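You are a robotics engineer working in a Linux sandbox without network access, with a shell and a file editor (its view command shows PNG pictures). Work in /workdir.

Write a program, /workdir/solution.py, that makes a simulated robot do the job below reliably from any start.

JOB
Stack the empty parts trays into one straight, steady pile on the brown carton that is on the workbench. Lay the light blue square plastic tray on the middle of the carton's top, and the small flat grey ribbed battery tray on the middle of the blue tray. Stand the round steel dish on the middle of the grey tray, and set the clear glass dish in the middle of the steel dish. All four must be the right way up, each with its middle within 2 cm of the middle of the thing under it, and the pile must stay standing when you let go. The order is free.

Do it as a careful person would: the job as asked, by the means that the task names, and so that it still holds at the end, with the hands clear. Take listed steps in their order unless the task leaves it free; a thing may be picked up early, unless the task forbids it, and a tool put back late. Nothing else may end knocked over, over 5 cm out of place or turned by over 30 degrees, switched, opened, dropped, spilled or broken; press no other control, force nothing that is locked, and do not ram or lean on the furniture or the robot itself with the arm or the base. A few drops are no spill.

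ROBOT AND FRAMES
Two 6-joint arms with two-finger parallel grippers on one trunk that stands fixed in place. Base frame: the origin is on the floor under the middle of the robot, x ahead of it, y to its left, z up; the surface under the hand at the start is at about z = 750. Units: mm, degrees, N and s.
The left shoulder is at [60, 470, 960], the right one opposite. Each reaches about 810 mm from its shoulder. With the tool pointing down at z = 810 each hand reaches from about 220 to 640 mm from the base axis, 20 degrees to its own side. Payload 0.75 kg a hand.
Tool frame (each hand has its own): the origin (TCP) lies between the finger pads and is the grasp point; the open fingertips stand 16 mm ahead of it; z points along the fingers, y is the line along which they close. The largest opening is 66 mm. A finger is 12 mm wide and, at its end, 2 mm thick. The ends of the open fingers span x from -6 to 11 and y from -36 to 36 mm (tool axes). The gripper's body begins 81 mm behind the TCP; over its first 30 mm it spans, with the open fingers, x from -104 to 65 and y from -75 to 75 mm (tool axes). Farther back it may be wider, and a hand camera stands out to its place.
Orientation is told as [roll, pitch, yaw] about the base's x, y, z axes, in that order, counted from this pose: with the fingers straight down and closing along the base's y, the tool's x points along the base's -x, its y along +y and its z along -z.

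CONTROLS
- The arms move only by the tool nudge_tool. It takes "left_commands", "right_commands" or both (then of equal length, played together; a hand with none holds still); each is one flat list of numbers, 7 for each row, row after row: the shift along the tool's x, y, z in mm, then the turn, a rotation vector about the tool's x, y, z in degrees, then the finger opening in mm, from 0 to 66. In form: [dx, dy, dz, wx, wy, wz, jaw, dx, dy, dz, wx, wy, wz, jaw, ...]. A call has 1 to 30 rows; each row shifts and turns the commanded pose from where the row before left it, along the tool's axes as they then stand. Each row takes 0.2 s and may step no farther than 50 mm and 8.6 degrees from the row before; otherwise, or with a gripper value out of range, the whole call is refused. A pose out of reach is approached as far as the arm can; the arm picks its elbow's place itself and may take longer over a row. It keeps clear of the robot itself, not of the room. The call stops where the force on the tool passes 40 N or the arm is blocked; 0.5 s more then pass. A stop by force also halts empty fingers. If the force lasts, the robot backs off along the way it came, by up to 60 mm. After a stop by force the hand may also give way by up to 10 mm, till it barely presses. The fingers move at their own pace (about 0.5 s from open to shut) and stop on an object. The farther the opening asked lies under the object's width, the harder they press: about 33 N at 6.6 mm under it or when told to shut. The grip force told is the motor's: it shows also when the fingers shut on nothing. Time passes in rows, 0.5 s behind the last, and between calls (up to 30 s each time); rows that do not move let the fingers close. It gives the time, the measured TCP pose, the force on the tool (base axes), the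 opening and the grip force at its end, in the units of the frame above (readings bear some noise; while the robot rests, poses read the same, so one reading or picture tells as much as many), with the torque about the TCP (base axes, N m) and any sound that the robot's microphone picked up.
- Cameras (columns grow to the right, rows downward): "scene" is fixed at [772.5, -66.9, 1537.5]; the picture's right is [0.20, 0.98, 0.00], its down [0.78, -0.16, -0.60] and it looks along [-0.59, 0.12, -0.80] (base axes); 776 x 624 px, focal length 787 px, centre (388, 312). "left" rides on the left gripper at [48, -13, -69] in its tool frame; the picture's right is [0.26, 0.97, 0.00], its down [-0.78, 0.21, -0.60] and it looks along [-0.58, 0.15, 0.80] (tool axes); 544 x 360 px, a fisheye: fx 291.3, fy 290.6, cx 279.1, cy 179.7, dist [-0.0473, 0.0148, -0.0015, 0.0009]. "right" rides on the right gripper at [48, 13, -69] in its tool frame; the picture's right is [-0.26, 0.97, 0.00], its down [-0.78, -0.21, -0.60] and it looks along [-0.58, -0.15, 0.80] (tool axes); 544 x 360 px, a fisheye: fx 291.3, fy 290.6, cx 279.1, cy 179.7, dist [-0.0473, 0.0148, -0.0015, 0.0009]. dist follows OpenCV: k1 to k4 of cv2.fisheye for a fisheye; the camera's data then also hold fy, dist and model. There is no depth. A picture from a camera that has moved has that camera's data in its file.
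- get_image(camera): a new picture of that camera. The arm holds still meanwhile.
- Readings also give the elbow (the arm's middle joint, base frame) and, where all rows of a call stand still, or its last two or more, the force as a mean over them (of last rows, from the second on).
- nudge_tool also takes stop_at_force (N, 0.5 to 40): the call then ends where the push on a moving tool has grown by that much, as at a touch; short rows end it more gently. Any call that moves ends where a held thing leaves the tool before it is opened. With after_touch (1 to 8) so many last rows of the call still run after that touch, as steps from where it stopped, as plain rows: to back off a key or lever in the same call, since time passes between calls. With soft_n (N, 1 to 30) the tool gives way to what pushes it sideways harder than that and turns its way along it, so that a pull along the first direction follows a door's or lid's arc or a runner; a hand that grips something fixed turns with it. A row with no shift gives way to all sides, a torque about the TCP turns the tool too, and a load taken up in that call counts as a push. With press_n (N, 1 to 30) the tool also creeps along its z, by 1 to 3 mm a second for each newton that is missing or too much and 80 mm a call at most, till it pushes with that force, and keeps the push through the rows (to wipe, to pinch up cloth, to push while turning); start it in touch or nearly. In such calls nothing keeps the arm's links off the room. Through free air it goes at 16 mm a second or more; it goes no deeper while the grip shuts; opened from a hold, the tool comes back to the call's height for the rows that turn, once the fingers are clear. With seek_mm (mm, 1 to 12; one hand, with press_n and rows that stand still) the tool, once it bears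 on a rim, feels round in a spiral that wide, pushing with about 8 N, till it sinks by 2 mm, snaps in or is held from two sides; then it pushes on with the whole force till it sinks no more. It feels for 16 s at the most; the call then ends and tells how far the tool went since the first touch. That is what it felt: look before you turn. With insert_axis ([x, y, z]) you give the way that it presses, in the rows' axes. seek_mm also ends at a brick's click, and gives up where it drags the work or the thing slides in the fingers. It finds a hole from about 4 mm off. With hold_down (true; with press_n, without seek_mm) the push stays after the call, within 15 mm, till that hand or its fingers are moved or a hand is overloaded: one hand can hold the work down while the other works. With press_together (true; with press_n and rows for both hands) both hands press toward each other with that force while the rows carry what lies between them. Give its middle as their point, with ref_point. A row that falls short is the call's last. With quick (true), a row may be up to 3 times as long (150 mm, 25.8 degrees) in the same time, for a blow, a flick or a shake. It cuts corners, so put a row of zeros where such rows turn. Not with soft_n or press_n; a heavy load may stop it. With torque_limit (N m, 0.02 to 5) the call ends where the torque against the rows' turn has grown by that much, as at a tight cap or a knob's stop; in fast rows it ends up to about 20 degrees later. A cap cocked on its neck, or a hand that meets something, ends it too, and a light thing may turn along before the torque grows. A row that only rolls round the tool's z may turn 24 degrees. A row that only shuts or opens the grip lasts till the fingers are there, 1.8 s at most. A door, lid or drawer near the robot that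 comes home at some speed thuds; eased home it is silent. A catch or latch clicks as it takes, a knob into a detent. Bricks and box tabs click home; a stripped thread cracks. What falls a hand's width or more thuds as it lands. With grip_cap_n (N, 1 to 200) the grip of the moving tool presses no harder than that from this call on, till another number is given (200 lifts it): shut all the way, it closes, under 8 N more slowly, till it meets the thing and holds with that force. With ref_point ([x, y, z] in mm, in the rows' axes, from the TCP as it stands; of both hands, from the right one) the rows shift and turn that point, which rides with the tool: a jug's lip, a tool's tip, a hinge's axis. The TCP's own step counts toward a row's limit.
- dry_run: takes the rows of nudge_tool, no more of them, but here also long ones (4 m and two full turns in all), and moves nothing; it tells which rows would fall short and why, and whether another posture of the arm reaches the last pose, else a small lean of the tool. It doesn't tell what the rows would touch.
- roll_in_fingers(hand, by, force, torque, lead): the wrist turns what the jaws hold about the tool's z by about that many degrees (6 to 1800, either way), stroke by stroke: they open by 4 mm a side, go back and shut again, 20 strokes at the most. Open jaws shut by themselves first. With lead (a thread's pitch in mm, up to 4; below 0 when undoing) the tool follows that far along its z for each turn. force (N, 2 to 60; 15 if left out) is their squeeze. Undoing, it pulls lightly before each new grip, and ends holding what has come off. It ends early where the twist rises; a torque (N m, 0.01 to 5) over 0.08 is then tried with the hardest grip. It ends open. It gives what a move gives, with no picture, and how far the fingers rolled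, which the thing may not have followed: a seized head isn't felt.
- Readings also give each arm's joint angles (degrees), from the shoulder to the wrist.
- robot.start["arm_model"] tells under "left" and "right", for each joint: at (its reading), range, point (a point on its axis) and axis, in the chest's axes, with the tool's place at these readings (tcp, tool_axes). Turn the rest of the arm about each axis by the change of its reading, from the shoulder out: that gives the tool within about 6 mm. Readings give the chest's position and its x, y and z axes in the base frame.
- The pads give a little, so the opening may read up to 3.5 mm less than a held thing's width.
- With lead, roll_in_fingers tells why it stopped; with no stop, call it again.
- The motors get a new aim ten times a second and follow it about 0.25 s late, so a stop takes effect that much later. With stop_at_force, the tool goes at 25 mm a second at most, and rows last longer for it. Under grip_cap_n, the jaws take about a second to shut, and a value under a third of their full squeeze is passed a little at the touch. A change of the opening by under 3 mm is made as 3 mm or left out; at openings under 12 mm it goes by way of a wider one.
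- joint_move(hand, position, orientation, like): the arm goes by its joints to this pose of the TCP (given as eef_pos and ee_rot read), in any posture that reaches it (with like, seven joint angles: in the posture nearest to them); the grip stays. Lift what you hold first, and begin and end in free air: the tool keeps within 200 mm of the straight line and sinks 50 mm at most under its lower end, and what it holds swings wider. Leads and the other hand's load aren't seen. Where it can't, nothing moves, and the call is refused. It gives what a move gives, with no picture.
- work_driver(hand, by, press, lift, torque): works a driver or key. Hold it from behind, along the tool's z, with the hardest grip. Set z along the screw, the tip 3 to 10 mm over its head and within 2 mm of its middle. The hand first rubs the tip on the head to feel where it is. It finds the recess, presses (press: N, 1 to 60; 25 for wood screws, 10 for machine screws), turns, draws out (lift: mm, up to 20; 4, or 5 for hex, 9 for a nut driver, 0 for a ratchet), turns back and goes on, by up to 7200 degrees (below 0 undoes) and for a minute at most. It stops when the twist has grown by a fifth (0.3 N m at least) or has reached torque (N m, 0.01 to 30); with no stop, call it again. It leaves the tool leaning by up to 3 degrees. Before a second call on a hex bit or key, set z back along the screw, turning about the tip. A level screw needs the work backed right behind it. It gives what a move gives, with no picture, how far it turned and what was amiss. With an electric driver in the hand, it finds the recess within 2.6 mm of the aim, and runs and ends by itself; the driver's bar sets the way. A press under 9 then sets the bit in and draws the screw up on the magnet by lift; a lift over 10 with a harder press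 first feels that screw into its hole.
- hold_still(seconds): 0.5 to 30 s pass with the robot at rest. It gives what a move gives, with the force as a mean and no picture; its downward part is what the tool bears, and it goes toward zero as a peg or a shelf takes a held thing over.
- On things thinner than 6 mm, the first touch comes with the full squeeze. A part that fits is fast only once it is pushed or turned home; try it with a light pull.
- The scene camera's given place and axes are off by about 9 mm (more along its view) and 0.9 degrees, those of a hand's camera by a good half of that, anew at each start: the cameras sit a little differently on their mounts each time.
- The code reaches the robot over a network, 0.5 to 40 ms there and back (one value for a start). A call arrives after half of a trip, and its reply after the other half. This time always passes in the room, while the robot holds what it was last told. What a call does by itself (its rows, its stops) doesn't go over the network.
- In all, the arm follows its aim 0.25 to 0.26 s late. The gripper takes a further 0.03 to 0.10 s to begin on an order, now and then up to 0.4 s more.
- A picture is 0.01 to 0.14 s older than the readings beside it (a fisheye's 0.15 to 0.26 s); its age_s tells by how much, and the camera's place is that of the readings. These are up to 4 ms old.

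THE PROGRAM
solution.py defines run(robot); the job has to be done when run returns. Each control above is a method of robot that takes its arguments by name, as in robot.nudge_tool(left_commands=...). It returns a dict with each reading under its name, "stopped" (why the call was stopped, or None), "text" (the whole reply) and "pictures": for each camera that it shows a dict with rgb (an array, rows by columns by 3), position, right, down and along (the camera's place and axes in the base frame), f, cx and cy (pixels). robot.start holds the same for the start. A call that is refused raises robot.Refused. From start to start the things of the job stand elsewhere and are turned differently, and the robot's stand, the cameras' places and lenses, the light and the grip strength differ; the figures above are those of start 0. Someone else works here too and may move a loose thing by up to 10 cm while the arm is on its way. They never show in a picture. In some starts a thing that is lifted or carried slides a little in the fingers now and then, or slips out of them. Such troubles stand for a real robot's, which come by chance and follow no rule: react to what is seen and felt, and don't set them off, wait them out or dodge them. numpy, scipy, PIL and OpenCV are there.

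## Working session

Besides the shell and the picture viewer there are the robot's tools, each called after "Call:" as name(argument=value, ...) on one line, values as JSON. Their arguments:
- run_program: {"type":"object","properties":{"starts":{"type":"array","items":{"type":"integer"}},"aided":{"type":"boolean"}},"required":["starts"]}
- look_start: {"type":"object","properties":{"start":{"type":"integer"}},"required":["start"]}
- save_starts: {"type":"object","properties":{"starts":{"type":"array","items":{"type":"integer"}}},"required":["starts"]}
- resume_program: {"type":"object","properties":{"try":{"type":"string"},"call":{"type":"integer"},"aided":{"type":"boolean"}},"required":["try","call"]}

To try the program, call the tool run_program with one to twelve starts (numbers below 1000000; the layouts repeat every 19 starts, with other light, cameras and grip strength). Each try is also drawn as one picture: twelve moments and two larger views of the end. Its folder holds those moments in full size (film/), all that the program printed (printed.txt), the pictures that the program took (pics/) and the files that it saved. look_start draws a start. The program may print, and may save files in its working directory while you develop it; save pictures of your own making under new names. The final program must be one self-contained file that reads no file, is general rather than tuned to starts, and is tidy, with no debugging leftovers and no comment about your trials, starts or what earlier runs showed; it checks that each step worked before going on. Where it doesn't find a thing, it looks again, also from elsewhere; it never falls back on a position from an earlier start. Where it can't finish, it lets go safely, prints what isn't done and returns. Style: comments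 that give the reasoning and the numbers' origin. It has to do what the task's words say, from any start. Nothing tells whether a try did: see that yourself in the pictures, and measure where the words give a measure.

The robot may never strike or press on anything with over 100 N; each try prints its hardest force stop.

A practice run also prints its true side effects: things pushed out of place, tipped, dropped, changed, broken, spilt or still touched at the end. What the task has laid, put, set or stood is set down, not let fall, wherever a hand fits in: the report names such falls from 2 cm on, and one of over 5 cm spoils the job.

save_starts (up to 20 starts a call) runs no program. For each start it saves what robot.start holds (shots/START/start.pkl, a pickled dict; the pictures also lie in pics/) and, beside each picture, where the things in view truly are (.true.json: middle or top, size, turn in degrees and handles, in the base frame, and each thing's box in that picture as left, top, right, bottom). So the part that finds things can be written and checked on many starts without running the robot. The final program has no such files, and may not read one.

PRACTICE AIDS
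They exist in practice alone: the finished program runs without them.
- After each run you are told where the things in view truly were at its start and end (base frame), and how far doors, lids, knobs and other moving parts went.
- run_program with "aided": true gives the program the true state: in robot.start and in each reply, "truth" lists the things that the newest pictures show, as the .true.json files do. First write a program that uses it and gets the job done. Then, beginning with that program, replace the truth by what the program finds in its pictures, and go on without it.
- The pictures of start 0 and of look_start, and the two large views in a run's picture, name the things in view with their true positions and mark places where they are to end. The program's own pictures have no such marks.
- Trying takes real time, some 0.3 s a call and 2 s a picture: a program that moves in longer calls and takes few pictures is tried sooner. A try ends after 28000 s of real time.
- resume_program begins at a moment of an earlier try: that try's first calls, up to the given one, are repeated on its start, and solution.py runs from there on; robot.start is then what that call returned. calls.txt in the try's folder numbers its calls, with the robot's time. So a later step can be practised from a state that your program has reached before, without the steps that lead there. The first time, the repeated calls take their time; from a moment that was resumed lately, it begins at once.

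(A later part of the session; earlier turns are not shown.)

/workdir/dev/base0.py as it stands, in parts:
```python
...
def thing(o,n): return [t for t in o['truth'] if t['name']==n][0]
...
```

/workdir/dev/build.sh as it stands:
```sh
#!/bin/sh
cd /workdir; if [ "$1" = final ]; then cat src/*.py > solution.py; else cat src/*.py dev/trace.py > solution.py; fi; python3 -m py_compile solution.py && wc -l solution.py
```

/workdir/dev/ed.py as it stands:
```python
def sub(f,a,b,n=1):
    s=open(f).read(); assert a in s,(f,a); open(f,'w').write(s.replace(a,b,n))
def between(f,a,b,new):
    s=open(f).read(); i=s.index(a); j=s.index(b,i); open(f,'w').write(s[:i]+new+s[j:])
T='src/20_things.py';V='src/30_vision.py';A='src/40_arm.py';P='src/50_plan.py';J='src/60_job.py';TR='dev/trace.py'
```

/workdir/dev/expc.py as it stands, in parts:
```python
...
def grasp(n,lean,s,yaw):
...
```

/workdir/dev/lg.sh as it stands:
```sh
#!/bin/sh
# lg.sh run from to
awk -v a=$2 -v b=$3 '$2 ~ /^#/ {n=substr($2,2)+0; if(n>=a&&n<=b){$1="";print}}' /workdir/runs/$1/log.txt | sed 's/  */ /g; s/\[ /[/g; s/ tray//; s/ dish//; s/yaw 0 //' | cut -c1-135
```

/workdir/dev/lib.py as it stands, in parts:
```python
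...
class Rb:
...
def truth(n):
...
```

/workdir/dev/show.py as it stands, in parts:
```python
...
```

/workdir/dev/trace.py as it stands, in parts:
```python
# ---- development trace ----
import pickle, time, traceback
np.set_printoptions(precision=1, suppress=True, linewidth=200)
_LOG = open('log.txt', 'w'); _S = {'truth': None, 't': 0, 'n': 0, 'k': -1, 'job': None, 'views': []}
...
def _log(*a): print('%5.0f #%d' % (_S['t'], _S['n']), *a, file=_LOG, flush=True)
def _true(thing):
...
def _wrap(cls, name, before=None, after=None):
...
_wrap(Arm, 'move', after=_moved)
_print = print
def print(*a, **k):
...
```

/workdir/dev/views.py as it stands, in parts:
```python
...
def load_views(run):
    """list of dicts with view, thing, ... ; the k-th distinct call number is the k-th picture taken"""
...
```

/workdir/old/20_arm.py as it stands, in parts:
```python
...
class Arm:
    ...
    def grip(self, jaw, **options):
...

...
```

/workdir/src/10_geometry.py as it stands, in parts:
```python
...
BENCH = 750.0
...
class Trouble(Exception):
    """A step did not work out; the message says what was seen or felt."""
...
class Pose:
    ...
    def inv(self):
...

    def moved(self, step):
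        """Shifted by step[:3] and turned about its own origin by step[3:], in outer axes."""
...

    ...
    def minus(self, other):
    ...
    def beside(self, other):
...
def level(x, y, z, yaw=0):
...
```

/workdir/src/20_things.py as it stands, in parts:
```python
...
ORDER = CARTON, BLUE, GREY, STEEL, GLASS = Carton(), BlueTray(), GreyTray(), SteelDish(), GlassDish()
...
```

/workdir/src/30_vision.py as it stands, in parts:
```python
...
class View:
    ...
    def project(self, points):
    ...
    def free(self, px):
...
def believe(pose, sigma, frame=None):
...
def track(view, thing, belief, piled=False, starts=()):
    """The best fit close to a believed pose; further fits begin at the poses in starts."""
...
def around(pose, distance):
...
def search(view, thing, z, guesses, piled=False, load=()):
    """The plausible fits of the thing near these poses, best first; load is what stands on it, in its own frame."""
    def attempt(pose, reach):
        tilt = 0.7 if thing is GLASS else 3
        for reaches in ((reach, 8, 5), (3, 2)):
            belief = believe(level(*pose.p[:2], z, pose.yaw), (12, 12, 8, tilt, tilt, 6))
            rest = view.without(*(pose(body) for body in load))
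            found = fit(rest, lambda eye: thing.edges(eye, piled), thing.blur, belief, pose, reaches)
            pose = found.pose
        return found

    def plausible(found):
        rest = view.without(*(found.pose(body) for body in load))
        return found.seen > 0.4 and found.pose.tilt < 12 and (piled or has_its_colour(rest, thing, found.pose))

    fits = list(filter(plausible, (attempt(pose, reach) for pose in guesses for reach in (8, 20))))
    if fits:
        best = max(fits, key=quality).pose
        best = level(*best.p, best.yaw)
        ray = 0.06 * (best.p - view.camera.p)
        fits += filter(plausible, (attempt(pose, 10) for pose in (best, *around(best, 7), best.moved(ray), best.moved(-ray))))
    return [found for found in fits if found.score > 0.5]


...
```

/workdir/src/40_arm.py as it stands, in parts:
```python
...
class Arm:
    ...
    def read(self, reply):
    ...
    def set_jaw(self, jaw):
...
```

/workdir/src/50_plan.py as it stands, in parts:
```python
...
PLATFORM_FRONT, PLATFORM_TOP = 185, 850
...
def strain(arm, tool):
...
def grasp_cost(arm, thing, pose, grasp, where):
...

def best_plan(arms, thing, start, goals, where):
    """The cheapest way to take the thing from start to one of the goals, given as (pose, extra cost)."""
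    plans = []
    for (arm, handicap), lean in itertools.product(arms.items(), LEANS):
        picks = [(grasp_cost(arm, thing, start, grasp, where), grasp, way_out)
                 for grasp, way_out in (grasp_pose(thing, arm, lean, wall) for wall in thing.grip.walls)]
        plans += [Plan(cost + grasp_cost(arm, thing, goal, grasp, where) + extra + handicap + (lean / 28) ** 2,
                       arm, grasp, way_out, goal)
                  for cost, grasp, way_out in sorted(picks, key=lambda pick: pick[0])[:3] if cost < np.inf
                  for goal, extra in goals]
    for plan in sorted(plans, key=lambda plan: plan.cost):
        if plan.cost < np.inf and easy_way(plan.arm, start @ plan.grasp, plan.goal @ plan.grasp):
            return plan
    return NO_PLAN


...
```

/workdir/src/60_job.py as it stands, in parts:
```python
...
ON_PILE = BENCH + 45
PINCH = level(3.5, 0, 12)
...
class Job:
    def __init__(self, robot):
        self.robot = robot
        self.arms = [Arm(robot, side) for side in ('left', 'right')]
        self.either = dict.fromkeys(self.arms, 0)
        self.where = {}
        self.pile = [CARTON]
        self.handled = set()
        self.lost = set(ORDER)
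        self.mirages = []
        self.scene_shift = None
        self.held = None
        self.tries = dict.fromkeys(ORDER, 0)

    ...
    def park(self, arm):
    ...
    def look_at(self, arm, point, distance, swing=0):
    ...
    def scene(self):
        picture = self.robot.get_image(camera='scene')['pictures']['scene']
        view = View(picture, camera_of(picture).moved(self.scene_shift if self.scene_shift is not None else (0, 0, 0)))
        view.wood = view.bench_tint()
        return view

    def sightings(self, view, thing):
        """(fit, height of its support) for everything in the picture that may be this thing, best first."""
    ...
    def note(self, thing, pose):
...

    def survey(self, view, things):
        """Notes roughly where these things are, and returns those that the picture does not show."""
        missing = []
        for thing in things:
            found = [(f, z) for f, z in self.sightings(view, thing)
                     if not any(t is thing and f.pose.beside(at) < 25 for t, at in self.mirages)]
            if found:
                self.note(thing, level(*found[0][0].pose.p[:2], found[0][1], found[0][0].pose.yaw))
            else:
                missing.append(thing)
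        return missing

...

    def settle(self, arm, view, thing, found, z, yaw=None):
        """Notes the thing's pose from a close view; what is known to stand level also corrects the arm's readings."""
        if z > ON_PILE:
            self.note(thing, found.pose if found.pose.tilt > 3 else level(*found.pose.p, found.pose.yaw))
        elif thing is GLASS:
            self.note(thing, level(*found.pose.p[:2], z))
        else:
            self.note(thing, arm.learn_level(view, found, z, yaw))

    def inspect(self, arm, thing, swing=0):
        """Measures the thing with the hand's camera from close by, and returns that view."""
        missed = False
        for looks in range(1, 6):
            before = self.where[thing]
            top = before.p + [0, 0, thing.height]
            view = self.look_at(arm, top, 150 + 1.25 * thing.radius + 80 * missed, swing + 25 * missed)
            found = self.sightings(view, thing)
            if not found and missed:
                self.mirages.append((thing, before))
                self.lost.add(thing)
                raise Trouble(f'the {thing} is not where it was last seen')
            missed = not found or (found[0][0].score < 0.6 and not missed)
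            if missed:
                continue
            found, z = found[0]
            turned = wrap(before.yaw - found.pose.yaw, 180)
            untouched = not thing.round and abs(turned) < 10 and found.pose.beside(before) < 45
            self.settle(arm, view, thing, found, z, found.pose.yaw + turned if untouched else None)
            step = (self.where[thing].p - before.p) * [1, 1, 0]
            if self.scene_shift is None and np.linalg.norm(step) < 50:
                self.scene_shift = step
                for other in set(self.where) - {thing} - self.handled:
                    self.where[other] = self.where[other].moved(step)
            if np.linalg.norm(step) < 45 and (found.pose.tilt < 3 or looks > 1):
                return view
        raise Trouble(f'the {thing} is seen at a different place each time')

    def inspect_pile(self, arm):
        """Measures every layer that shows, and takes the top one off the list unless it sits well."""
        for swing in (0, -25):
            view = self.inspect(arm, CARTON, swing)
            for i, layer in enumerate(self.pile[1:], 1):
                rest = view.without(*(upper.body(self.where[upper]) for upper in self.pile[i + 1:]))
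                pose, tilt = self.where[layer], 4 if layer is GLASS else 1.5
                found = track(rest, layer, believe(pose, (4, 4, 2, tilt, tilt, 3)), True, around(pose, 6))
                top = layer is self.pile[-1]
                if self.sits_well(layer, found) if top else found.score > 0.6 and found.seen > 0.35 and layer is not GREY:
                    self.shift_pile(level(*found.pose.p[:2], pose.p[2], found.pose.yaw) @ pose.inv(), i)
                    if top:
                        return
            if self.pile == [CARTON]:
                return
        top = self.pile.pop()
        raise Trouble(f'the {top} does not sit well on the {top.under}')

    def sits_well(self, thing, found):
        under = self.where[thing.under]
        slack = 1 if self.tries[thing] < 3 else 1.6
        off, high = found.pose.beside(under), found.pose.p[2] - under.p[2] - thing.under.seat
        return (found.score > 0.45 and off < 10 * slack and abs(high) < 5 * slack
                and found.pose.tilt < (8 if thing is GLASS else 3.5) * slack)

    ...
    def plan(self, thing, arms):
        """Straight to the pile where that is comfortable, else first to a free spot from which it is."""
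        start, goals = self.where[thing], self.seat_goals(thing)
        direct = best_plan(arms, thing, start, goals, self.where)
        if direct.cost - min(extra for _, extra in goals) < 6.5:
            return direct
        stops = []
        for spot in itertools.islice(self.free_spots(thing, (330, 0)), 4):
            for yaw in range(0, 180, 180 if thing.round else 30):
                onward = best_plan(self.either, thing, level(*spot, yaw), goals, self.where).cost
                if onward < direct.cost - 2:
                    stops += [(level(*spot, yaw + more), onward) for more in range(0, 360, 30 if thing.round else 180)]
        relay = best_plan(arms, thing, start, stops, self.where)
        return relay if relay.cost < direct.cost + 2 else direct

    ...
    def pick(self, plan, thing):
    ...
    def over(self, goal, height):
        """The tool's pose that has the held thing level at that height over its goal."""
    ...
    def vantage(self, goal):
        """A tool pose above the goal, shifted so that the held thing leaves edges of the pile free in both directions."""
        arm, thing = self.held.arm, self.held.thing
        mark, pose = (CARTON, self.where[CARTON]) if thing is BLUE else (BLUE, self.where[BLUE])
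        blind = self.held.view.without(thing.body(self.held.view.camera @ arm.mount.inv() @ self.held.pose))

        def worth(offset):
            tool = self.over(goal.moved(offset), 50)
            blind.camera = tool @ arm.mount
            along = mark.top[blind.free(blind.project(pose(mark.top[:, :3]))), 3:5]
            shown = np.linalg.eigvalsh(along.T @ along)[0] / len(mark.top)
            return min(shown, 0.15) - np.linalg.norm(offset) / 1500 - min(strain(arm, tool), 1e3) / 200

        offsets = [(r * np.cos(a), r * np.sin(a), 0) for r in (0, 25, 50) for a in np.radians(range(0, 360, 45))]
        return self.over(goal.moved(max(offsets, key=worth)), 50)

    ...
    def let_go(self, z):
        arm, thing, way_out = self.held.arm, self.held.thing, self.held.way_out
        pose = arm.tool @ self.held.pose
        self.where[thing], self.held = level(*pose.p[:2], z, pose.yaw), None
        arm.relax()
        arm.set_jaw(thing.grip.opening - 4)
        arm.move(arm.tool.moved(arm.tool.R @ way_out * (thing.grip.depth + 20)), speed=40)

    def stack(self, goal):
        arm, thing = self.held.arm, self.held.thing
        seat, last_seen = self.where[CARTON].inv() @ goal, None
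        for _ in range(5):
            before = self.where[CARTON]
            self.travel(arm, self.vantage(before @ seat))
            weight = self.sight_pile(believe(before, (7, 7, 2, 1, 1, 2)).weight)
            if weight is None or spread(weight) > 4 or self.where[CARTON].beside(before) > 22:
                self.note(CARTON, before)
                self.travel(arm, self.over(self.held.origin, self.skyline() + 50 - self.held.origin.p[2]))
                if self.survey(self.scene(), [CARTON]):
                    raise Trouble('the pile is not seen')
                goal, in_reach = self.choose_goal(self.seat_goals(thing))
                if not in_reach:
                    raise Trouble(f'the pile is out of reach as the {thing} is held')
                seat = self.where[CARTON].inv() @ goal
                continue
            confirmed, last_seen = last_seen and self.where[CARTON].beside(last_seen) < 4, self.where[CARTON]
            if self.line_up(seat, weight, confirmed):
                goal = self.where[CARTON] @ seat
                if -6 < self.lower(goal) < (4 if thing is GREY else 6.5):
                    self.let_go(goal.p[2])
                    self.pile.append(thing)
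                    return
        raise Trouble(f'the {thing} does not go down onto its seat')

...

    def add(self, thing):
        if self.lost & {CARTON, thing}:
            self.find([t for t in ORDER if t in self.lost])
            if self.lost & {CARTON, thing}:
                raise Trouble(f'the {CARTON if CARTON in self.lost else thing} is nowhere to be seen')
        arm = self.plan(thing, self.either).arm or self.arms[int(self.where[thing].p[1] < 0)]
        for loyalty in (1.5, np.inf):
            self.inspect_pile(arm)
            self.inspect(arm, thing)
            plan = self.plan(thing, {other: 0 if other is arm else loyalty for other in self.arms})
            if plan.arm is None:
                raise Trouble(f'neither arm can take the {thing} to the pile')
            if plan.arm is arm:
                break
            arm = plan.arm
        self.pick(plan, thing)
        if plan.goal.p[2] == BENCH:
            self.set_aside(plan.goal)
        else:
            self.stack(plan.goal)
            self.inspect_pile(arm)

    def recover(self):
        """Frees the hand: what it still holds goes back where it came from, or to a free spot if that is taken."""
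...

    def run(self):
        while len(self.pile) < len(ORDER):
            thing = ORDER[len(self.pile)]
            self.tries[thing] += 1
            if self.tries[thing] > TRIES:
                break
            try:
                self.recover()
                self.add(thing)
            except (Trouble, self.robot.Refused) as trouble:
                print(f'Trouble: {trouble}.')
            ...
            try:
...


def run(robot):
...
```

```bash
cd /workdir && python3 - <<'EOF'
exec(open('dev/ed.py').read())
sub(V,"return [found for found in fits if found.score > 0.5]","return [found for found in fits if found.score > 0.35]")
sub(J,"        self.lost = set(ORDER)\n        self.mirages = []\n","        self.lost = set()\n        self.failed = []\n")
between(J,'    def survey(','    def settle(','''    def survey(self, view, thing):
        """Notes roughly where the thing is; False unless the picture leaves little doubt."""
        for found, z in self.sightings(view, thing)[:1]:
            self.note(thing, level(*found.pose.p[:2], z, found.pose.yaw))
            return found.score > 0.58
        return False

    def search_views(self):
        for arm in self.arms:
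            self.park(arm)
        yield self.scene()
        for ys in ((0, 150, 300), (-150, -300), (450,), (-450,)):
            for x, y in itertools.product((320, 480), ys):
                yield self.look_at(self.arms[y < 0], (x, y, BENCH), 320)

    def find(self, thing):
        """Looks with the scene camera, then all over the bench with the hands, and checks likely places from close by."""
        checked = []
        for i, view in enumerate(self.search_views()):
            for found, z in self.sightings(view, thing):
                if found.score > (0.5 if i else 0.35) and all(found.pose.beside(other) > 40 for other in checked):
                    checked.append(found.pose)
                    self.note(thing, level(*found.pose.p[:2], z, found.pose.yaw))
                    if self.inspect(self.arms[int(found.pose.p[1] < 0)], thing):
                        return
        self.lost.add(thing)

''')
between(J,'    def inspect(self','            turned = wrap','''    def inspect(self, arm, thing, swing=0):
        """Measures the thing with the hand's camera from close by; returns that view, or None if it is not there."""
        missed = False
        self.lost.add(thing)
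        for looks in range(1, 6):
            before = self.where[thing]
            top = before.p + [0, 0, thing.height]
            view = self.look_at(arm, top, 150 + 1.25 * thing.radius + 80 * missed, swing + 25 * missed)
            sure = [(found, z) for found, z in self.sightings(view, thing)
                    if found.score > (0.65 if thing is not CARTON and z < ON_PILE else 0.48 if missed else 0.6)]
            if not sure and missed:
                return None
            missed = not sure
            if missed:
                continue
            found, z = sure[0]
''')
sub(J,'''                return view
        raise Trouble(f'the {thing} is seen at a different place each time')
''','''                self.lost.remove(thing)
                return view
        return None
''')
sub(J,"            if self.scene_shift is None and np.linalg.norm(step) < 50:","            if self.scene_shift is None and thing is CARTON and np.linalg.norm(step) < 50:")
sub(J,'''            view = self.inspect(arm, CARTON, swing)
''','''            view = self.inspect(arm, CARTON, swing)
            if view is None:
                raise Trouble('the carton is not where it was last seen')
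''')
sub(J,"                if self.survey(self.scene(), [CARTON]):\n","                if not self.survey(self.scene(), CARTON):\n                    self.note(CARTON, before)\n")
between(J,'    def add(','        arm = self.plan(thing, self.either)','''    def add(self, thing):
        for missing in [other for other in ORDER if other in self.lost]:
            self.find(missing)
            if missing in self.lost and missing in (CARTON, thing):
                raise Trouble(f'the {missing} is nowhere to be seen')
''')
sub(J,'''            self.inspect(arm, thing)
            plan =''','''            if not self.inspect(arm, thing):
                raise Trouble(f'the {thing} is not where it was last seen')
            plan =''')
sub(J,'''        self.pick(plan, thing)
''','''        self.failed.append(plan)
        self.pick(plan, thing)
''')
sub(J,'''            self.stack(plan.goal)
            self.inspect_pile(arm)
''','''            self.stack(plan.goal)
            self.inspect_pile(arm)
        self.failed = []
''')
sub(J,"direct = best_plan(arms, thing, start, goals, self.where)","direct = best_plan(arms, thing, start, goals, self.where, self.failed)")
sub(J,"relay = best_plan(arms, thing, start, stops, self.where)","relay = best_plan(arms, thing, start, stops, self.where, self.failed)")
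sub(P,"def best_plan(arms, thing, start, goals, where):","def best_plan(arms, thing, start, goals, where, failed=()):")
sub(P,"picks = [(grasp_cost(arm, thing, start, grasp, where), grasp, way_out)","picks = [(grasp_cost(arm, thing, start, grasp, where) + distaste(arm, grasp, failed), grasp, way_out)")
sub(P,"def best_plan(",'''def distaste(arm, grasp, failed):
    """A grasp like one that has failed costs more, so that the same mishap is not repeated for ever."""
    return sum(0.7 for plan in failed if plan.arm is arm and np.linalg.norm(plan.grasp.minus(grasp)[3:]) < 25)


def best_plan(''')
sub(J,'''    def run(self):
''','''    def run(self):
        for arm in self.arms:
            self.park(arm)
        view = self.scene()
        self.lost = {thing for thing in ORDER if not self.survey(view, thing)}
''')
between(J,'        def worth(offset):','        return self.over(goal.moved(max','''        def shown(pile):
            along = mark.top[blind.free(blind.project(pile(mark.top[:, :3]))), 3:5]
            return np.linalg.eigvalsh(along.T @ along)[0] / len(mark.top)

        def worth(offset):
            tool = self.over(goal.moved(offset), 50)
            blind.camera = tool @ arm.mount
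            least = min(shown(pile) for pile in around(pose, 10))
            return min(least, 0.12) - np.linalg.norm(offset) / 2000 - min(strain(arm, tool), 20) / 200

        offsets = [(r * np.cos(a), r * np.sin(a), 0) for r in (0, 25, 50, 75) for a in np.radians(range(0, 360, 30))
                   if goal.p[0] + r * np.cos(a) - thing.radius > PLATFORM_FRONT + 15]
''')
sub(J,"max(offsets, key=worth)","max(offsets, key=worth, default=(0, 0, 0))")
sub(TR,"_print = print",'''def _sent(self, o, *a, **k):
    if _S.get('release'):
        self.robot.get_image(camera=self.side); t = _true(_S['release'][0])
        _log('   release', self.tool.minus(_S['release'][1]), 'w', self.opening, t and (t['centre'], t['tilt']), _S['reply'][self.side + '_ft_force'])
if RELEASE:
    _wrap(Arm, 'send', after=_sent)
    _wrap(Job, 'let_go', before=lambda self, z: _S.update(release=(self.held.thing, self.held.arm.tool)) or _sent(self.held.arm, 0), after=lambda *a: _S.update(release=None))
_print = print''')
sub(TR,"import pickle, time, traceback","import pickle, time, traceback\nRELEASE = True")
EOF
sh dev/build.sh
```

```text
1236 solution.py
```

Call:
run_program(starts=[4,12,14,17], aided=true)

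```text
start 4: the program ran to its end; ended at 202 s after 147 calls; force stops 0; side effects: none; picture: runs/016_start4/film.png
truly, at the start (base frame, mm): board holder middle [400.0, 370.0, 797.0], turned 180.0 degrees; sensor board carton middle [370.0, 130.0, 775.0], turned -102.0 degrees; battery tray middle [269.0, -7.0, 754.0], turned 180.0 degrees; steel parts dish middle [251.0, -191.0, 763.0], turned -163.0 degrees; glass dish middle [306.0, 264.0, 766.0], turned -14.0 degrees; solder wire dispenser middle [486.0, -28.0, 758.0], turned 2.0 degrees; wire reel middle [400.0, 370.0, 770.0], turned 180.0 degrees; sensor board middle [570.0, -30.0, 756.0], turned -96.0 degrees; controller board middle [570.0, 100.0, 758.0], turned -83.0 degrees; soldering iron cord middle [571.0, -238.0, 757.0]; soldering iron middle [677.0, -140.0, 794.0], turned -90.0 degrees; cross screwdriver middle [590.0, 285.0, 765.0], turned -175.0 degrees; fume extractor switch middle [703.0, -63.0, 883.0], turned to -12.0 degrees (shut -12.0, open 12.0); cartridge fuse middle [495.0, -400.0, 753.0], turned -11.0 degrees
truly, at the end (base frame, mm): board holder middle [371.0, 130.0, 807.0], turned 78.0 degrees; sensor board carton middle [370.0, 130.0, 775.0], turned -102.0 degrees; battery tray middle [368.0, 129.0, 813.0], turned 169.0 degrees; steel parts dish middle [367.0, 126.0, 830.0], turned 4.0 degrees; glass dish middle [367.0, 126.0, 848.0], turned -30.0 degrees; wire reel middle [400.0, 370.0, 770.0], turned -180.0 degrees; cartridge fuse middle [495.0, -400.0, 753.0], turned -11.0 degrees; cartridge fuse middle [495.0, -450.0, 753.0], turned -11.0 degrees; usb stick middle [539.0, -491.0, 754.0], turned -110.0 degrees; leather desk pad middle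 [374.0, -638.0, 751.0], turned -179.0 degrees; rechargeable battery middle [600.0, -340.0, 757.0], turned 180.0 degrees; rechargeable battery middle [580.0, -530.0, 757.0], turned 180.0 degrees; soldering iron cord middle [571.0, -238.0, 757.0]; magnifying glass middle [570.0, 600.0, 759.0], turned -160.0 degrees; rechargeable battery middle [600.0, -500.0, 757.0], turned 180.0 degrees; cross screwdriver middle [590.0, 285.0, 765.0], turned -175.0 degrees
truly, parts that move: fume extractor switch turns from -12 (shut) to 12 (open) degrees: -12 at the start, -12 to -12 on the way, -12 at the end; extractor rotor turns from 0 (shut) to 360 (open) degrees: 0 at the start, 0 to 0 on the way, 0 at the end

start 12: the program ran to its end; ended at 208 s after 148 calls; force stops 0; side effects: none; picture: runs/016_start12/film.png
truly, at the start (base frame, mm): board holder middle [400.0, 270.0, 797.0], turned 180.0 degrees; sensor board carton middle [332.0, 79.0, 775.0], turned -89.0 degrees; battery tray middle [283.0, -163.0, 754.0], turned 180.0 degrees; steel parts dish middle [333.0, -339.0, 763.0], turned -108.0 degrees; glass dish middle [286.0, 246.0, 766.0], turned -4.0 degrees; solder wire dispenser middle [486.0, -128.0, 758.0], turned 2.0 degrees; sensor board middle [570.0, -130.0, 756.0], turned -96.0 degrees; wire reel middle [400.0, 270.0, 770.0], turned 180.0 degrees; fume extractor switch middle [703.0, -163.0, 883.0], turned to -12.0 degrees (shut -12.0, open 12.0); controller board middle [570.0, 0.0, 758.0], turned -83.0 degrees; soldering iron cord middle [571.0, -338.0, 757.0]; soldering iron middle [677.0, -240.0, 794.0], turned -90.0 degrees; extractor rotor middle [728.0, -120.0, 815.0], turned to 0.0 degrees (shut 0.0, open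 360.0); fume extractor middle [735.0, -120.0, 824.0], turned -90.0 degrees; cross screwdriver middle [590.0, 185.0, 765.0], turned -175.0 degrees; soldering iron stand middle [705.0, -240.0, 779.0], turned 180.0 degrees
truly, at the end (base frame, mm): board holder middle [332.0, 80.0, 807.0], turned -179.0 degrees; sensor board carton middle [332.0, 79.0, 775.0], turned -89.0 degrees; battery tray middle [328.0, 75.0, 813.0], turned 91.0 degrees; steel parts dish middle [327.0, 76.0, 830.0], turned -4.0 degrees; glass dish middle [327.0, 76.0, 848.0], turned -47.0 degrees; wire reel middle [400.0, 270.0, 770.0], turned 180.0 degrees; cartridge fuse middle [495.0, -500.0, 753.0], turned -11.0 degrees; cartridge fuse middle [495.0, -550.0, 753.0], turned -11.0 degrees; magnifying glass middle [570.0, 500.0, 759.0], turned -160.0 degrees; soldering iron cord middle [571.0, -338.0, 757.0]; rechargeable battery middle [600.0, -440.0, 757.0], turned 180.0 degrees; usb stick middle [538.0, -591.0, 754.0], turned -110.0 degrees; solder wire dispenser middle [486.0, -128.0, 758.0], turned 2.0 degrees; leather desk pad middle [374.0, -738.0, 751.0], turned -179.0 degrees; rechargeable battery middle [600.0, -600.0, 757.0], turned 180.0 degrees; rechargeable battery middle [580.0, -630.0, 757.0], turned 180.0 degrees
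truly, parts that move: fume extractor switch turns from -12 (shut) to 12 (open) degrees: -12 at the start, -12 to -12 on the way, -12 at the end; extractor rotor turns from 0 (shut) to 360 (open) degrees: 0 at the start, 0 to 0 on the way, 0 at the end

start 14: the program ran to its end; ended at 209 s after 148 calls; force stops 0; side effects: none; picture: runs/016_start14/film.png
truly, at the start (base frame, mm): board holder middle [450.0, 270.0, 797.0], turned 180.0 degrees; sensor board carton middle [436.0, 83.0, 775.0], turned 176.0 degrees; battery tray middle [361.0, -81.0, 754.0], turned 180.0 degrees; steel parts dish middle [459.0, -323.0, 763.0], turned 33.0 degrees; glass dish middle [301.0, 45.0, 766.0], turned 87.0 degrees; wire reel middle [450.0, 270.0, 770.0], turned 180.0 degrees; cross screwdriver middle [640.0, 185.0, 765.0], turned -175.0 degrees; solder wire dispenser middle [536.0, -128.0, 758.0], turned 2.0 degrees; controller board middle [620.0, 0.0, 758.0], turned -83.0 degrees; antistatic brush middle [722.0, 110.0, 756.0], turned -172.0 degrees; sensor board middle [620.0, -130.0, 756.0], turned -96.0 degrees; magnifying glass middle [620.0, 500.0, 759.0], turned -160.0 degrees
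truly, at the end (base frame, mm): board holder middle [437.0, 83.0, 807.0], turned 86.0 degrees; sensor board carton middle [436.0, 83.0, 775.0], turned 176.0 degrees; battery tray middle [432.0, 85.0, 813.0], turned 174.0 degrees; steel parts dish middle [434.0, 81.0, 830.0], turned 134.0 degrees; glass dish middle [434.0, 81.0, 848.0], turned 23.0 degrees; wire reel middle [450.0, 270.0, 770.0], turned 180.0 degrees; cartridge fuse middle [545.0, -500.0, 753.0], turned -11.0 degrees; cartridge fuse middle [545.0, -550.0, 753.0], turned -11.0 degrees; magnifying glass middle [620.0, 500.0, 759.0], turned -160.0 degrees; soldering iron cord middle [621.0, -338.0, 757.0]; usb stick middle [588.0, -591.0, 754.0], turned -110.0 degrees; solder wire dispenser middle [536.0, -128.0, 758.0], turned 2.0 degrees; rechargeable battery middle [650.0, -440.0, 757.0], turned 180.0 degrees; leather desk pad middle [424.0, -738.0, 751.0], turned -179.0 degrees; rechargeable battery middle [630.0, -630.0, 757.0], turned 180.0 degrees; rechargeable battery middle [650.0, -600.0, 757.0], turned 180.0 degrees
truly, parts that move: extractor rotor turns from 0 (shut) to 360 (open) degrees: 0 at the start, 0 to 0 on the way, 0 at the end; fume extractor switch turns from -12 (shut) to 12 (open) degrees: -12 at the start, -12 to -12 on the way, -12 at the end; temperature knob turns from 0 (shut) to 240 (open) degrees: 0 at the start, 0 to 0 on the way, 0 at the end

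start 17: the program ran to its end; ended at 276 s after 208 calls; force stops 0; side effects: none; picture: runs/016_start17/film.png
truly, at the start (base frame, mm): board holder middle [450.0, 270.0, 797.0], turned 180.0 degrees; sensor board carton middle [486.0, 39.0, 775.0], turned 89.0 degrees; battery tray middle [399.0, -99.0, 754.0], turned 180.0 degrees; steel parts dish middle [328.0, -250.0, 763.0], turned 170.0 degrees; glass dish middle [371.0, 163.0, 766.0], turned -160.0 degrees; wire reel middle [450.0, 270.0, 770.0], turned 180.0 degrees; cross screwdriver middle [640.0, 185.0, 765.0], turned -175.0 degrees; solder wire dispenser middle [536.0, -128.0, 758.0], turned 2.0 degrees; magnifying glass middle [620.0, 500.0, 759.0], turned -160.0 degrees; controller board middle [620.0, 0.0, 758.0], turned -83.0 degrees; antistatic brush middle [722.0, 110.0, 756.0], turned -172.0 degrees; sensor board middle [620.0, -130.0, 756.0], turned -96.0 degrees; fume extractor switch middle [753.0, -163.0, 883.0], turned to -12.0 degrees (shut -12.0, open 12.0)
truly, at the end (base frame, mm): board holder middle [489.0, 38.0, 807.0], turned 134.0 degrees; sensor board carton middle [486.0, 39.0, 775.0], turned 89.0 degrees; battery tray middle [487.0, 38.0, 813.0], turned -135.0 degrees; steel parts dish middle [489.0, 40.0, 830.0], turned -102.0 degrees; glass dish middle [489.0, 40.0, 848.0], turned 156.0 degrees; wire reel middle [450.0, 270.0, 770.0], turned 180.0 degrees; cartridge fuse middle [545.0, -500.0, 753.0], turned -11.0 degrees; cartridge fuse middle [545.0, -550.0, 753.0], turned -11.0 degrees; magnifying glass middle [620.0, 500.0, 759.0], turned -160.0 degrees; soldering iron cord middle [621.0, -338.0, 757.0]; usb stick middle [588.0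, -591.0, 754.0], turned -110.0 degrees; solder wire dispenser middle [536.0, -128.0, 758.0], turned 2.0 degrees; rechargeable battery middle [650.0, -440.0, 757.0], turned 180.0 degrees; leather desk pad middle [424.0, -738.0, 751.0], turned -179.0 degrees
truly, parts that move: fume extractor switch turns from -12 (shut) to 12 (open) degrees: -12 at the start, -12 to -12 on the way, -12 at the end; extractor rotor turns from 0 (shut) to 360 (open) degrees: 0 at the start, 0 to 0 on the way, 0 at the end
Trouble: the right arm was stopped: stopped in row 4 (right hand): the held thing left the tool; the commanded pose is now the measured one.
Trouble: the grey tray does not sit well on the blue tray.
```

```bash
cd /workdir; python3 dev/sum.py 016 | cut -c1-130; for s in 12 17; do grep -E 'release|vantage|let_go' runs/016_start$s/log.txt | sed 's/  */ /g' | cut -c1-120 | head -14; done
```

```text
== 016_start4 202 #147 cpu 52
   #26 blue left 3.0 lean 5 | looks 3 rel [0.  0.1] tilt 0.2/1 | tracbl 0.79 holdbl 0.83 tracca 0.70
    #54 slid from 0.68 hold+ grey tray 0.75 0.69 s1 [ 1.9 0.6 -1.7 -0.1 -2.9 -0. ] err [18.9 -2.6 -2.6] yaw -1 tilt 2.8/0 sp0.4
   #65 grey left 1.4 lean 5 | looks 3 rel [ 2.7 -0.1] tilt 0.1/3 | tracgr 0.72 holdgr 0.67 tracbl 0.81
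   #99 steel right 2.8 lean 14 | looks 3 rel [2.  0.4] tilt 0.4/2 | tracst 0.83 holdst 0.79 tracbl 0.84
   #134 glass left 0.4 lean 5 | looks 3 rel [1.1 0.1] tilt 0.4/2 | tracgl 0.77 holdgl 0.72 tracbl 0.79 tracst 0.59
   END blue 1 z800.0 t0 grey 3 z809.0 t0 steel 3 z817.5 t0 glass 0 z832.0 t1
== 016_start12 208 #148 cpu 52
   #29 blue left 3.8 lean 5 | looks 3 rel [0.  0.7] tilt 0.2/0 | tracbl 0.74 holdbl 0.85 tracca 0.59
   #64 grey right 3.1 lean 22 | looks 3 rel [0.  1.1] tilt 0.3/0 | tracgr 0.75 holdgr 0.71 tracbl 0.78
   #101 steel right 0.7 lean 5 | looks 3 rel [1.4 1. ] tilt 0.4/1 | tracst 0.83 holdst 0.77 tracbl 0.83
   #135 glass left 0.3 lean 5 | looks 3 rel [0.7 0.8] tilt 0.4/1 | tracgl 0.75 holdgl 0.74 tracbl 0.85 tracst 0.58
   END blue 1 z800.0 t0 grey 6 z809.0 t0 steel 1 z817.5 t0 glass 0 z832.0 t0
== 016_start14 209 #148 cpu 54
   #28 blue left 4.6 lean 5 | looks 3 rel [ 0.4 -0.5] tilt 0.2/1 | tracbl 0.81 holdbl 0.87 tracca 0.63
    #59 slid from 0.68 hold+ grey tray 0.75 0.65 s1 [ 2.1 -0.3 -1.1 0.9 1.8 -0. ] err [3.2 1.3 0.1] yaw 0 tilt 1.2/1 sp1.0
   #64 grey left 5.1 lean 35 | looks 3 rel [ 3.6 -0.5] tilt 0.2/2 | tracgr 0.71 holdgr 0.68 tracbl 0.84
   #100 steel right 2.2 lean 14 | looks 3 rel [1.5 0.9] tilt 0.4/1 | tracst 0.82 holdst 0.77 tracbl 0.85
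   #135 glass left 0.5 lean 5 | looks 3 rel [ 2.2 -0.3] tilt 0.4/2 | tracgl 0.80 holdgl 0.76 tracbl 0.91 tracst 0.49
   END blue 1 z800.0 t0 grey 5 z809.0 t0 steel 4 z817.5 t0 glass 0 z832.0 t1
== 016_start17 276 #208 cpu 75
   #23 blue left 6.2 lean 22 | looks 3 rel [-0.3 -0.1] tilt 0.5/1 | tracbl 0.83 holdbl 0.80 tracca 0.71
    #50 STOPPED stopped in row 4 (right hand): the held thing left the tool; the commanded pose is now the measured one
    #50 PRINT Trouble: the right arm was stopped: stopped in row 4 (right hand): the held thing left the tool; the commanded pose 
   #77 grey right 4.1 lean 29 | looks 3 rel [0.8 0.2] tilt 0.2/0 | tracgr 0.73 holdgr 0.63 tracbl 0.78
    #91 PRINT Trouble: the grey tray does not sit well on the blue tray.
    #112 slid from 0.51 hold* grey tray 0.67 0.70 s1 [ 0.7 0.5 -3.9 -2.5 2.8 -0.4] err [9.8 2.3 0.5] yaw -1 tilt 0.5/1 sp0.8
   #116 grey right 4.4 lean 35 | looks 3 rel [1.9 0.1] tilt 0.2/0 | tracgr 0.72 holdgr 0.51 tracbl 0.74
    #118 slid from 0.59 hold* grey tray 0.72 0.69 s1 [ 1.6 1.5 -1.2 -3.6 3.4 -0.2] err [12.3 4.5 0.9] yaw -1 tilt 0.8/1 sp0.9
    #144 slid from 0.17 hold* steel dish 0.80 0.57 s4 [ 1. 1.9 -7.9 1.1 1.1 0.6] err [ 8.8 0.9 -0.1] yaw 0 tilt 1.8/1 sp1.4
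   #152 steel right 2.5 lean 14 | looks 3 rel [0.7 0.5] tilt 0.7/1 | tracst 0.84 holdst 0.17 tracbl 0.82
    #182 slid from 0.67 hold+ glass dish 0.79 0.42 s1 [ 2. -1.3 -1.5 -2.1 -3.2 -0.3] err [ 1.5 -2.5 3.5] yaw 0 tilt 3.1/2 sp2.0
   #196 glass left 1.7 lean 14 | looks 3 rel [ 2.  -0.9] tilt 0.3/3 | tracgl 0.80 holdgl 0.67 tracbl 0.78 tracst 0.55
    #198 slid from 0.63 hold* glass dish 0.87 0.46 s2 [-0.7 0.3 -6.3 -0.8 1.2 -0.2] err [ 0.1 -2.7 1.4] yaw 0 tilt 1.3/2 sp1.8
   END blue 3 z800.0 t0 grey 2 z809.0 t0 steel 3 z817.5 t0 glass 0 z832.0 t2
 37 #20 vantage [37.5 65. 50. ]
 48 #32 release [ 0. 0. 0. -0. 0. -0.] w 2.9 ([333.0, 78.0, 807.0], 0) [-0.2, 0.4, 8.7]
 48 #32 let_go
 50 #34 release [0.2 1. 0. 0.3 0. 0. ] w 2.9 ([332.0, 80.0, 807.0], 0) [-5.6, 11.8, -1.2]
 52 #36 release [0.3 0.7 0.2 0.2 0. 0.1] w 17.8 ([332.0, 80.0, 807.0], 0) [-5.8, 9.7, 0.2]
 53 #38 release [ 0. 2. 21.2 0.7 0.1 0. ] w 17.8 ([332.0, 80.0, 807.0], 0) [-0.8, 1.1, -9.3]
 88 #55 vantage [-25. 0. 50.]
 102 #67 release [ 0. 0. 0. -0. 0. 0.] w 41.8 ([333.0, 78.0, 813.0], 0) [-0.3, -1.0, 8.3]
 102 #67 let_go
 103 #69 release [ 0.6 -0.1 -0. -0.2 -0.1 -0.1] w 41.8 ([333.0, 78.0, 813.0], 0) [1.6, -0.1, 3.7]
 104 #71 release [ 1.1 0.1 -0.1 -0.2 -0.4 -0. ] w 55.9 ([328.0, 78.0, 813.0], 0) [2.7, 2.8, 2.2]
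 106 #73 release [ 1.6 -0.8 18.7 -1. -0.2 -0.1] w 55.9 ([327.0, 76.0, 813.0], 0) [-0.3, -2.1, -8.9]
 131 #89 vantage [ 21.7 -12.5 50. ]
 148 #104 release [ 0. 0. 0. -0. 0. 0.] w 1.3 ([327.0, 78.0, 830.0], 0) [-3.4, -8.4, 5.4]
 30 #16 vantage [ 0. 75. 50.]
 38 #26 release [ 0. 0. 0. -0. 0. -0.] w 2.7 ([488.0, 38.0, 807.0], 0) [0.1, -2.8, 9.4]
 38 #26 let_go
 40 #28 release [ 0.7 0.6 0.8 0.5 -0.2 -0. ] w 2.7 ([489.0, 38.0, 807.0], 0) [-11.7, 15.5, 0.2]
 41 #30 release [ 1.1 0.3 0.9 0.4 -0.2 -0. ] w 17.9 ([489.0, 38.0, 807.0], 0) [-2.0, 1.6, 2.2]
 43 #32 release [ 1.1 1.4 20.3 1. 0.2 -0. ] w 17.9 ([489.0, 38.0, 807.0], 0) [-1.3, 1.8, -9.1]
 72 #49 vantage [-25. 0. 50.]
 106 #70 vantage [-25. 0. 50.]
 115 #80 release [0. 0. 0. 0. 0. 0.] w 41.7 ([489.0, 40.0, 814.0], 1) [4.8, 4.6, 8.2]
 115 #80 let_go
 116 #82 release [-0. 0.9 -0.1 -0. 0.1 -0.1] w 41.7 ([489.0, 39.0, 814.0], 1) [-8.4, -9.9, 0.6]
 118 #84 release [ 0.9 0.5 -0.3 -0.1 -0. -0.2] w 55.8 ([488.0, 39.0, 813.0], 0) [8.2, 7.6, 0.5]
 120 #86 release [-0. -0.7 16.9 -0.7 0.4 -0.1] w 55.8 ([485.0, 37.0, 813.0], 0) [1.3, 1.7, -8.4]
 154 #110 vantage [-21.7 -12.5 50. ]
```

```bash
cd /workdir && dev/lg.sh 016_start17 87 112 | grep -v 'hold+' | cut -c1-130; python3 dev/show.py 2 1.6 016_start17:88,91; python3 -c "
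import cv2; im=cv2.imread('/tmp/m.png'); cv2.imwrite('/tmp/m.png',im[:400])"
```

```text
 #87 move [-1.6 -0.2 -2.2 -0. 0.4 -0.1]
 #89 sight carton 0.72 0.78 z750 err [8.4 -1.8 -0.4] yaw -1 tilt 0.3/0 | 0.39 0.75 z750 err [3.8 -15.6 -3.7] yaw -2 tilt 10.2/0
 #89 track blue 0.83 0.86 s1 [0.3 0.3 1. -0.6 0.7 -0. ] err [8. -0.7 1. ] yaw -1 tilt 0.9/0 sp0.9
 #89 track grey 0.62 1.00 s9 [-2.3 -0.7 2. 3.1 -2.5 0.9] err [11.6 1.6 1.5] yaw -1 tilt 4.0/0 sp1.1
 #91 sight carton 0.73 0.80 z750 err [10.4 1. 0.2] yaw -0 tilt 0.2/0 | 0.43 0.73 z750 err [9.6 -25.2 1.1] yaw -0 tilt 1.6/0
 #91 track blue 0.84 0.81 s0 [0.4 0.3 0.4 -0.4 0.5 0. ] err [10.3 1.8 0.3] yaw -1 tilt 0.6/0 sp1.0
 #91 track grey 0.64 1.00 s10 [-2.3 0.8 0.4 2.9 -3.7 -0.1] err [13.8 5.7 -0.1] yaw -2 tilt 4.7/0 sp1.2
 #91 PRINT Trouble: the grey does not sit well on the blue tray.
 #91 PLAN grey right 4.6 lean 35 [544. -8. 33. 13.] [541. -8. 32. 13.] goal [499.2 39.8 808.5] 43
 #91 inspect_pile
 #93 sight carton 0.71 0.79 z750 err [10.3 0.1 0.6] yaw -1 tilt 0.3/0 | 0.37 0.68 z750 err [-10.7 6. 5.9] yaw 89 tilt 1.9/0
 #93 track blue 0.88 1.00 s1 [-0.4 -0.3 0.9 -0.7 0.8 0.1] err [9.2 0.8 0.9] yaw -1 tilt 1.0/0 sp0.8
 #93 PILE carto [486. 39. 750.] t0 blue [489. 38. 800.] t0
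 #95 sight grey 0.66 1.00 z808 err [12. 3.5 0.3] yaw -2 tilt 6.0/0 | 0.63 1.00 z808 err [7.8 -3.5 11.6] yaw -2 tilt 5.6/0
 #97 sight grey 0.67 1.00 z808 err [7.6 -0. 1.3] yaw -1 tilt 1.3/0 | 0.69 1.00 z808 err [0.1 -8.2 18. ] yaw -1 tilt 2.9/0
 #97 PLAN grey right 4.4 lean 35 [535. -8. 31. 13.] [539. -8. 32. 14.] goal [498.1 38.7 808.5] 43
 #97 pick
 #100 track grey 0.73 0.95 s2 [2.4 0.7 3.4 0.8 -0.5 0.1] err [10. 0.7 4.7] yaw -1 tilt 0.9/0 sp0.6
 #103 track grey 0.73 0.89 s1 [-1.3 2.4 -2. 0.8 0.2 0. ] err [8.7 3.1 2.7] yaw -1 tilt 0.8/0 sp0.6
 #106 track grey 0.72 0.82 s0 [-0.2 -0.7 -0.4 0.4 0.3 -0.4] err [8.5 2.4 2.4] yaw -1 tilt 0.5/0 sp0.7
 #107 move touch [0.1 1.5 1.9 0. -0.1 0. ]
 #108 jaw 30 41.7 33.3 bias [0.2 0.7 -1.5 -0.2 -1.2 1.2]
 #109 move [0.7 0.1 -4. -0.1 0.3 -0. ]
 #110 hold grey 0.63 0.70 s8 [0.2 0.2 -3.6 -2.1 2.6 0.1] err [9.1 2.7 0.7] yaw -1 tilt 3.2/3 sp0.7
 #110 vantage [-21.7 -12.5 50. ]
 #112 hold grey 0.51 0.69 s2 [0. 0.8 -1.4 0.7 -0.1 0.6] err [8.9 2.3 3. ] yaw -0 tilt 3.9/1 sp0.8
 #112 hold* grey 0.67 0.70 s1 [0.7 0.5 -3.9 -2.5 2.8 -0.4] err [9.8 2.3 0.5] yaw -1 tilt 0.5/1 sp0.8
 #112 track blue 0.81 0.35 s0 [-1.4 0.4 0.3 -0. -0.1 0.1] err [7.7 1.1 0.3] yaw -1 tilt 0.1/0 sp0.8
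 #112 line_up
```

View /tmp/m.png

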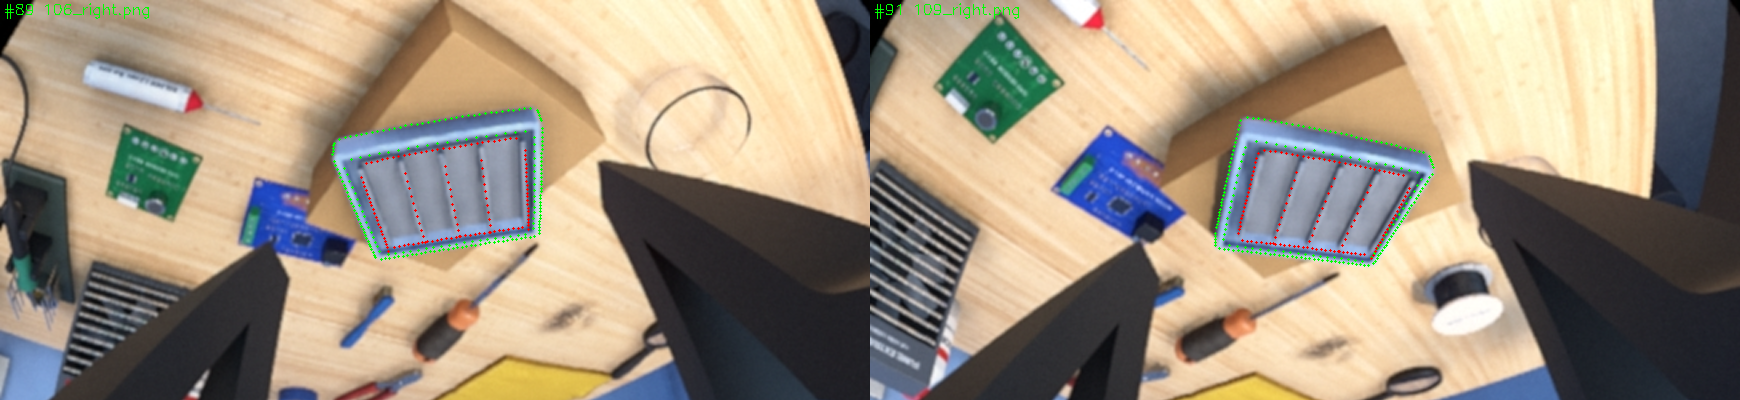

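```bash
cd /workdir && python3 - <<'EOF'
exec(open('dev/ed.py').read())
sub(J,"4 if layer is GLASS else 1.5","4 if layer is GLASS else 0.9")
sub(J,"(8 if thing is GLASS else 3.5)","(8 if thing is GLASS else 4.5)")
sub(J,"        arm.set_jaw(thing.grip.opening - 4)\n","        arm.set_jaw(arm.opening + 6 if thing is GREY else thing.grip.opening - 4)\n")
sub(TR,"RELEASE = True","RELEASE = False")
EOF
for r in 014_start7 015_start16 014_start10 016_start12; do echo $r; grep -E 'hold[*+]? glass|lower|vantage' runs/$r/log.txt | tail -14 | sed 's/  */ /g; s/\[ /[/g; s/ dish//; s/yaw 0 //' | cut -d' ' -f3- | cut -c1-110 | grep -v 'hold+'; done
```

```text
014_start7
#26 lower
#79 lower
#108 lower
#134 hold glass 0.75 0.44 s1 [-0.2 -0.4 -1.2 -0.4 -0.5 0. ] err [-3.7 1.6 -0.2] tilt 0.3/1 sp1.0
#137 hold glass 0.69 0.44 s1 [-0.4 0.1 -1. -0.8 0.1 0. ] err [-2.8 0.6 0.3] tilt 0.9/3 sp1.0
#139 hold glass 0.73 0.44 s0 [0.1 -0.2 0.3 -0.3 -0.3 -0. ] err [-2.7 0.1 0.5] tilt 0.7/4 sp1.0
#143 hold glass 0.76 0.44 s0 [0. -0.1 0.2 -0.2 -0.2 -0. ] err [-3.2 -0.1 0.8] tilt 0.3/4 sp1.0
#143 lower
#145 hold glass 0.73 0.44 s0 [0.2 -0.2 0.6 -0.5 -0.7 0. ] err [-2.9 0.3 1.1] tilt 0.7/4 sp1.0
015_start16
#86 vantage [0. -25. 50.]
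#97 lower
#125 hold glass 0.70 0.52 s0 [-0.5 -0.4 -1.2 -0.9 -0.1 -0.1] err [0.4 4.2 0.5] tilt 0.8/2 sp1.1
#125 vantage [0. 25. 50.]
#128 hold glass 0.20 0.50 s1 [0.6 0.8 1.5 0.2 -1.3 0.3] err [1.9 1.7 12.8] tilt 2.4/2 sp1.6
#128 hold* glass 0.65 0.58 s5 [-1.3 -2.4 -8.6 -6. 2.1 -0.4] err [0.9 0.2 2.6] tilt 5.8/2 sp1.5
#130 hold glass 0.65 0.58 s0 [-0.1 -0. -0.2 0.1 -0. 0. ] err [0.5 0.8 1.7] tilt 0.2/4 sp1.1
#135 hold glass 0.77 0.58 s0 [-0.2 -0.1 -0.3 -0. 0.2 -0. ] err [0.3 -0.1 1.5] tilt 0.5/4 sp0.9
#135 lower
#137 hold glass 0.77 0.57 s1 [0.6 -0. 1.2 -0.2 -1.4 0.2] err [0.7 0.2 1.2] tilt 1.8/4 sp1.0
014_start10
#25 lower
#59 lower
#94 lower
#119 hold glass 0.65 0.50 s2 [1.8 -0.8 -1.8 -1. -0.5 -0.2] err [-3.1 -0.5 -0.1] tilt 1.5/2 sp1.0
#122 hold glass 0.79 0.50 s0 [-0.1 -0. -0.2 -0.1 0.1 -0. ] err [-1.6 -1. -0.9] tilt 0.5/3 sp1.0
#124 hold glass 0.82 0.50 s0 [-0.1 0.1 -0.3 0. 0.3 0. ] err [-1.8 -0.8 -0.8] tilt 0.4/3 sp1.0
#129 hold glass 0.78 0.50 s0 [-0. -0.1 0.1 -0.2 -0.1 0. ] err [-2. -1.4 0.5] tilt 0.3/3 sp1.0
#129 lower
#131 hold glass 0.66 0.50 s0 [-0.3 0.7 -0.7 0.6 0.8 0. ] err [-1.9 -0.7 -1.8] tilt 0.8/2 sp1.0
#131 hold* glass 0.71 0.51 s0 [0.6 -1.6 2.3 -2.9 -1.7 -0.1] err [-1.7 -2. 1.3] tilt 3.5/2 sp1.7
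016_start12
#89 vantage [21.7 -12.5 50. ]
#101 lower
#128 hold glass 0.74 0.46 s1 [0.7 -0.6 -1. -0.4 -0.4 -0.1] err [8.5 -1.5 -0.6] tilt 0.4/1 sp1.0
#128 vantage [0. 0. 50.]
#131 hold glass 0.78 0.46 s1 [-0.1 -0.8 -1.3 -0.8 0.2 -0.1] err [8.9 -2.2 -0.6] tilt 0.4/2 sp1.0
#133 hold glass 0.82 0.46 s1 [-0.1 -0.8 -1.4 -0.8 0.3 -0.1] err [8.3 -1.4 -0.7] tilt 0.4/2 sp1.0
#135 hold glass 0.85 0.46 s1 [-0.2 -0.8 -1.5 -0.8 0.5 -0.1] err [9.1 -1.7 -0.3] tilt 0.4/1 sp1.0
#135 lower
#137 hold glass 0.83 0.46 s1 [-0.1 -0.6 -1. -0.6 0.1 -0.1] err [9.3 -1.8 -0.7] tilt 0.5/1 sp1.0
```

```bash
cd /workdir && cat > dev/t13.py <<'EOF'
exec(open('/workdir/dev/views.py').read())
import os
from multiprocessing import Pool
SIG=[(5,1,4,4,6,2),(5,1,5,2,6,2),(5,1,5,1.2,6,1.5),(5,0.7,6,1.2,4,1.5)]
def one(run):
    n=int(run.split('start')[1]); rb=Rb(n); M={s:Arm(rb,s).mount for s in('left','right')}; V=load_views(run); out=[]
    H=[d for d in V if d.get('role')=='hold']
    for a,b in zip(H[::2],H[1::2]):
        assert a['n']==b['n']
        if not a['truth']: continue
        v,th=a['view'],a['thing']; firm=track(v,th,a['belief'],True)
        if track(v,th,b['belief'],True,[b['fit']]).score<firm.score+0.06: continue
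        pinch=v.camera@M[a['side']].inv()@PINCH; r=[]
        for s in SIG:
            f=track(v,th,believe(a['expected'],s,pinch),True,[b['fit']]); r+=[f.score,f.pose.tilt-a['truth']['tilt']]
        out.append((th.name[:5],firm.score,*r))
    return out
with Pool(2) as p: R=sum(p.map(one,[r for r in sorted(os.listdir('runs')) if r[:3] in('013','014','015','016')]),[])
for name in ('blue ','grey ','steel','glass'):
    A=np.array([r[1:] for r in R if r[0]==name]); print(name,len(A),'firm %.2f'%A[:,0].mean(),'score',A[:,1::2].mean(0),'min',A[:,1::2].min(0),'tilt rms',np.sqrt((A[:,2::2]**2).mean(0)))
EOF
OMP_NUM_THREADS=1 python3 dev/t13.py
```

```text
blue  2 firm 0.57 score [0.83 0.79 0.74 0.73] min [0.8  0.77 0.74 0.72] tilt rms [0.54 0.88 2.48 2.65]
grey  11 firm 0.64 score [0.72 0.71 0.71 0.7 ] min [0.68 0.64 0.65 0.64] tilt rms [4.47 4.48 3.75 2.8 ]
steel 6 firm 0.54 score [0.84 0.84 0.79 0.79] min [0.78 0.77 0.65 0.64] tilt rms [0.67 0.64 1.07 1.1 ]
glass 10 firm 0.59 score [0.78 0.78 0.77 0.76] min [0.65 0.65 0.65 0.62] tilt rms [1.49 1.35 1.29 1.31]
```

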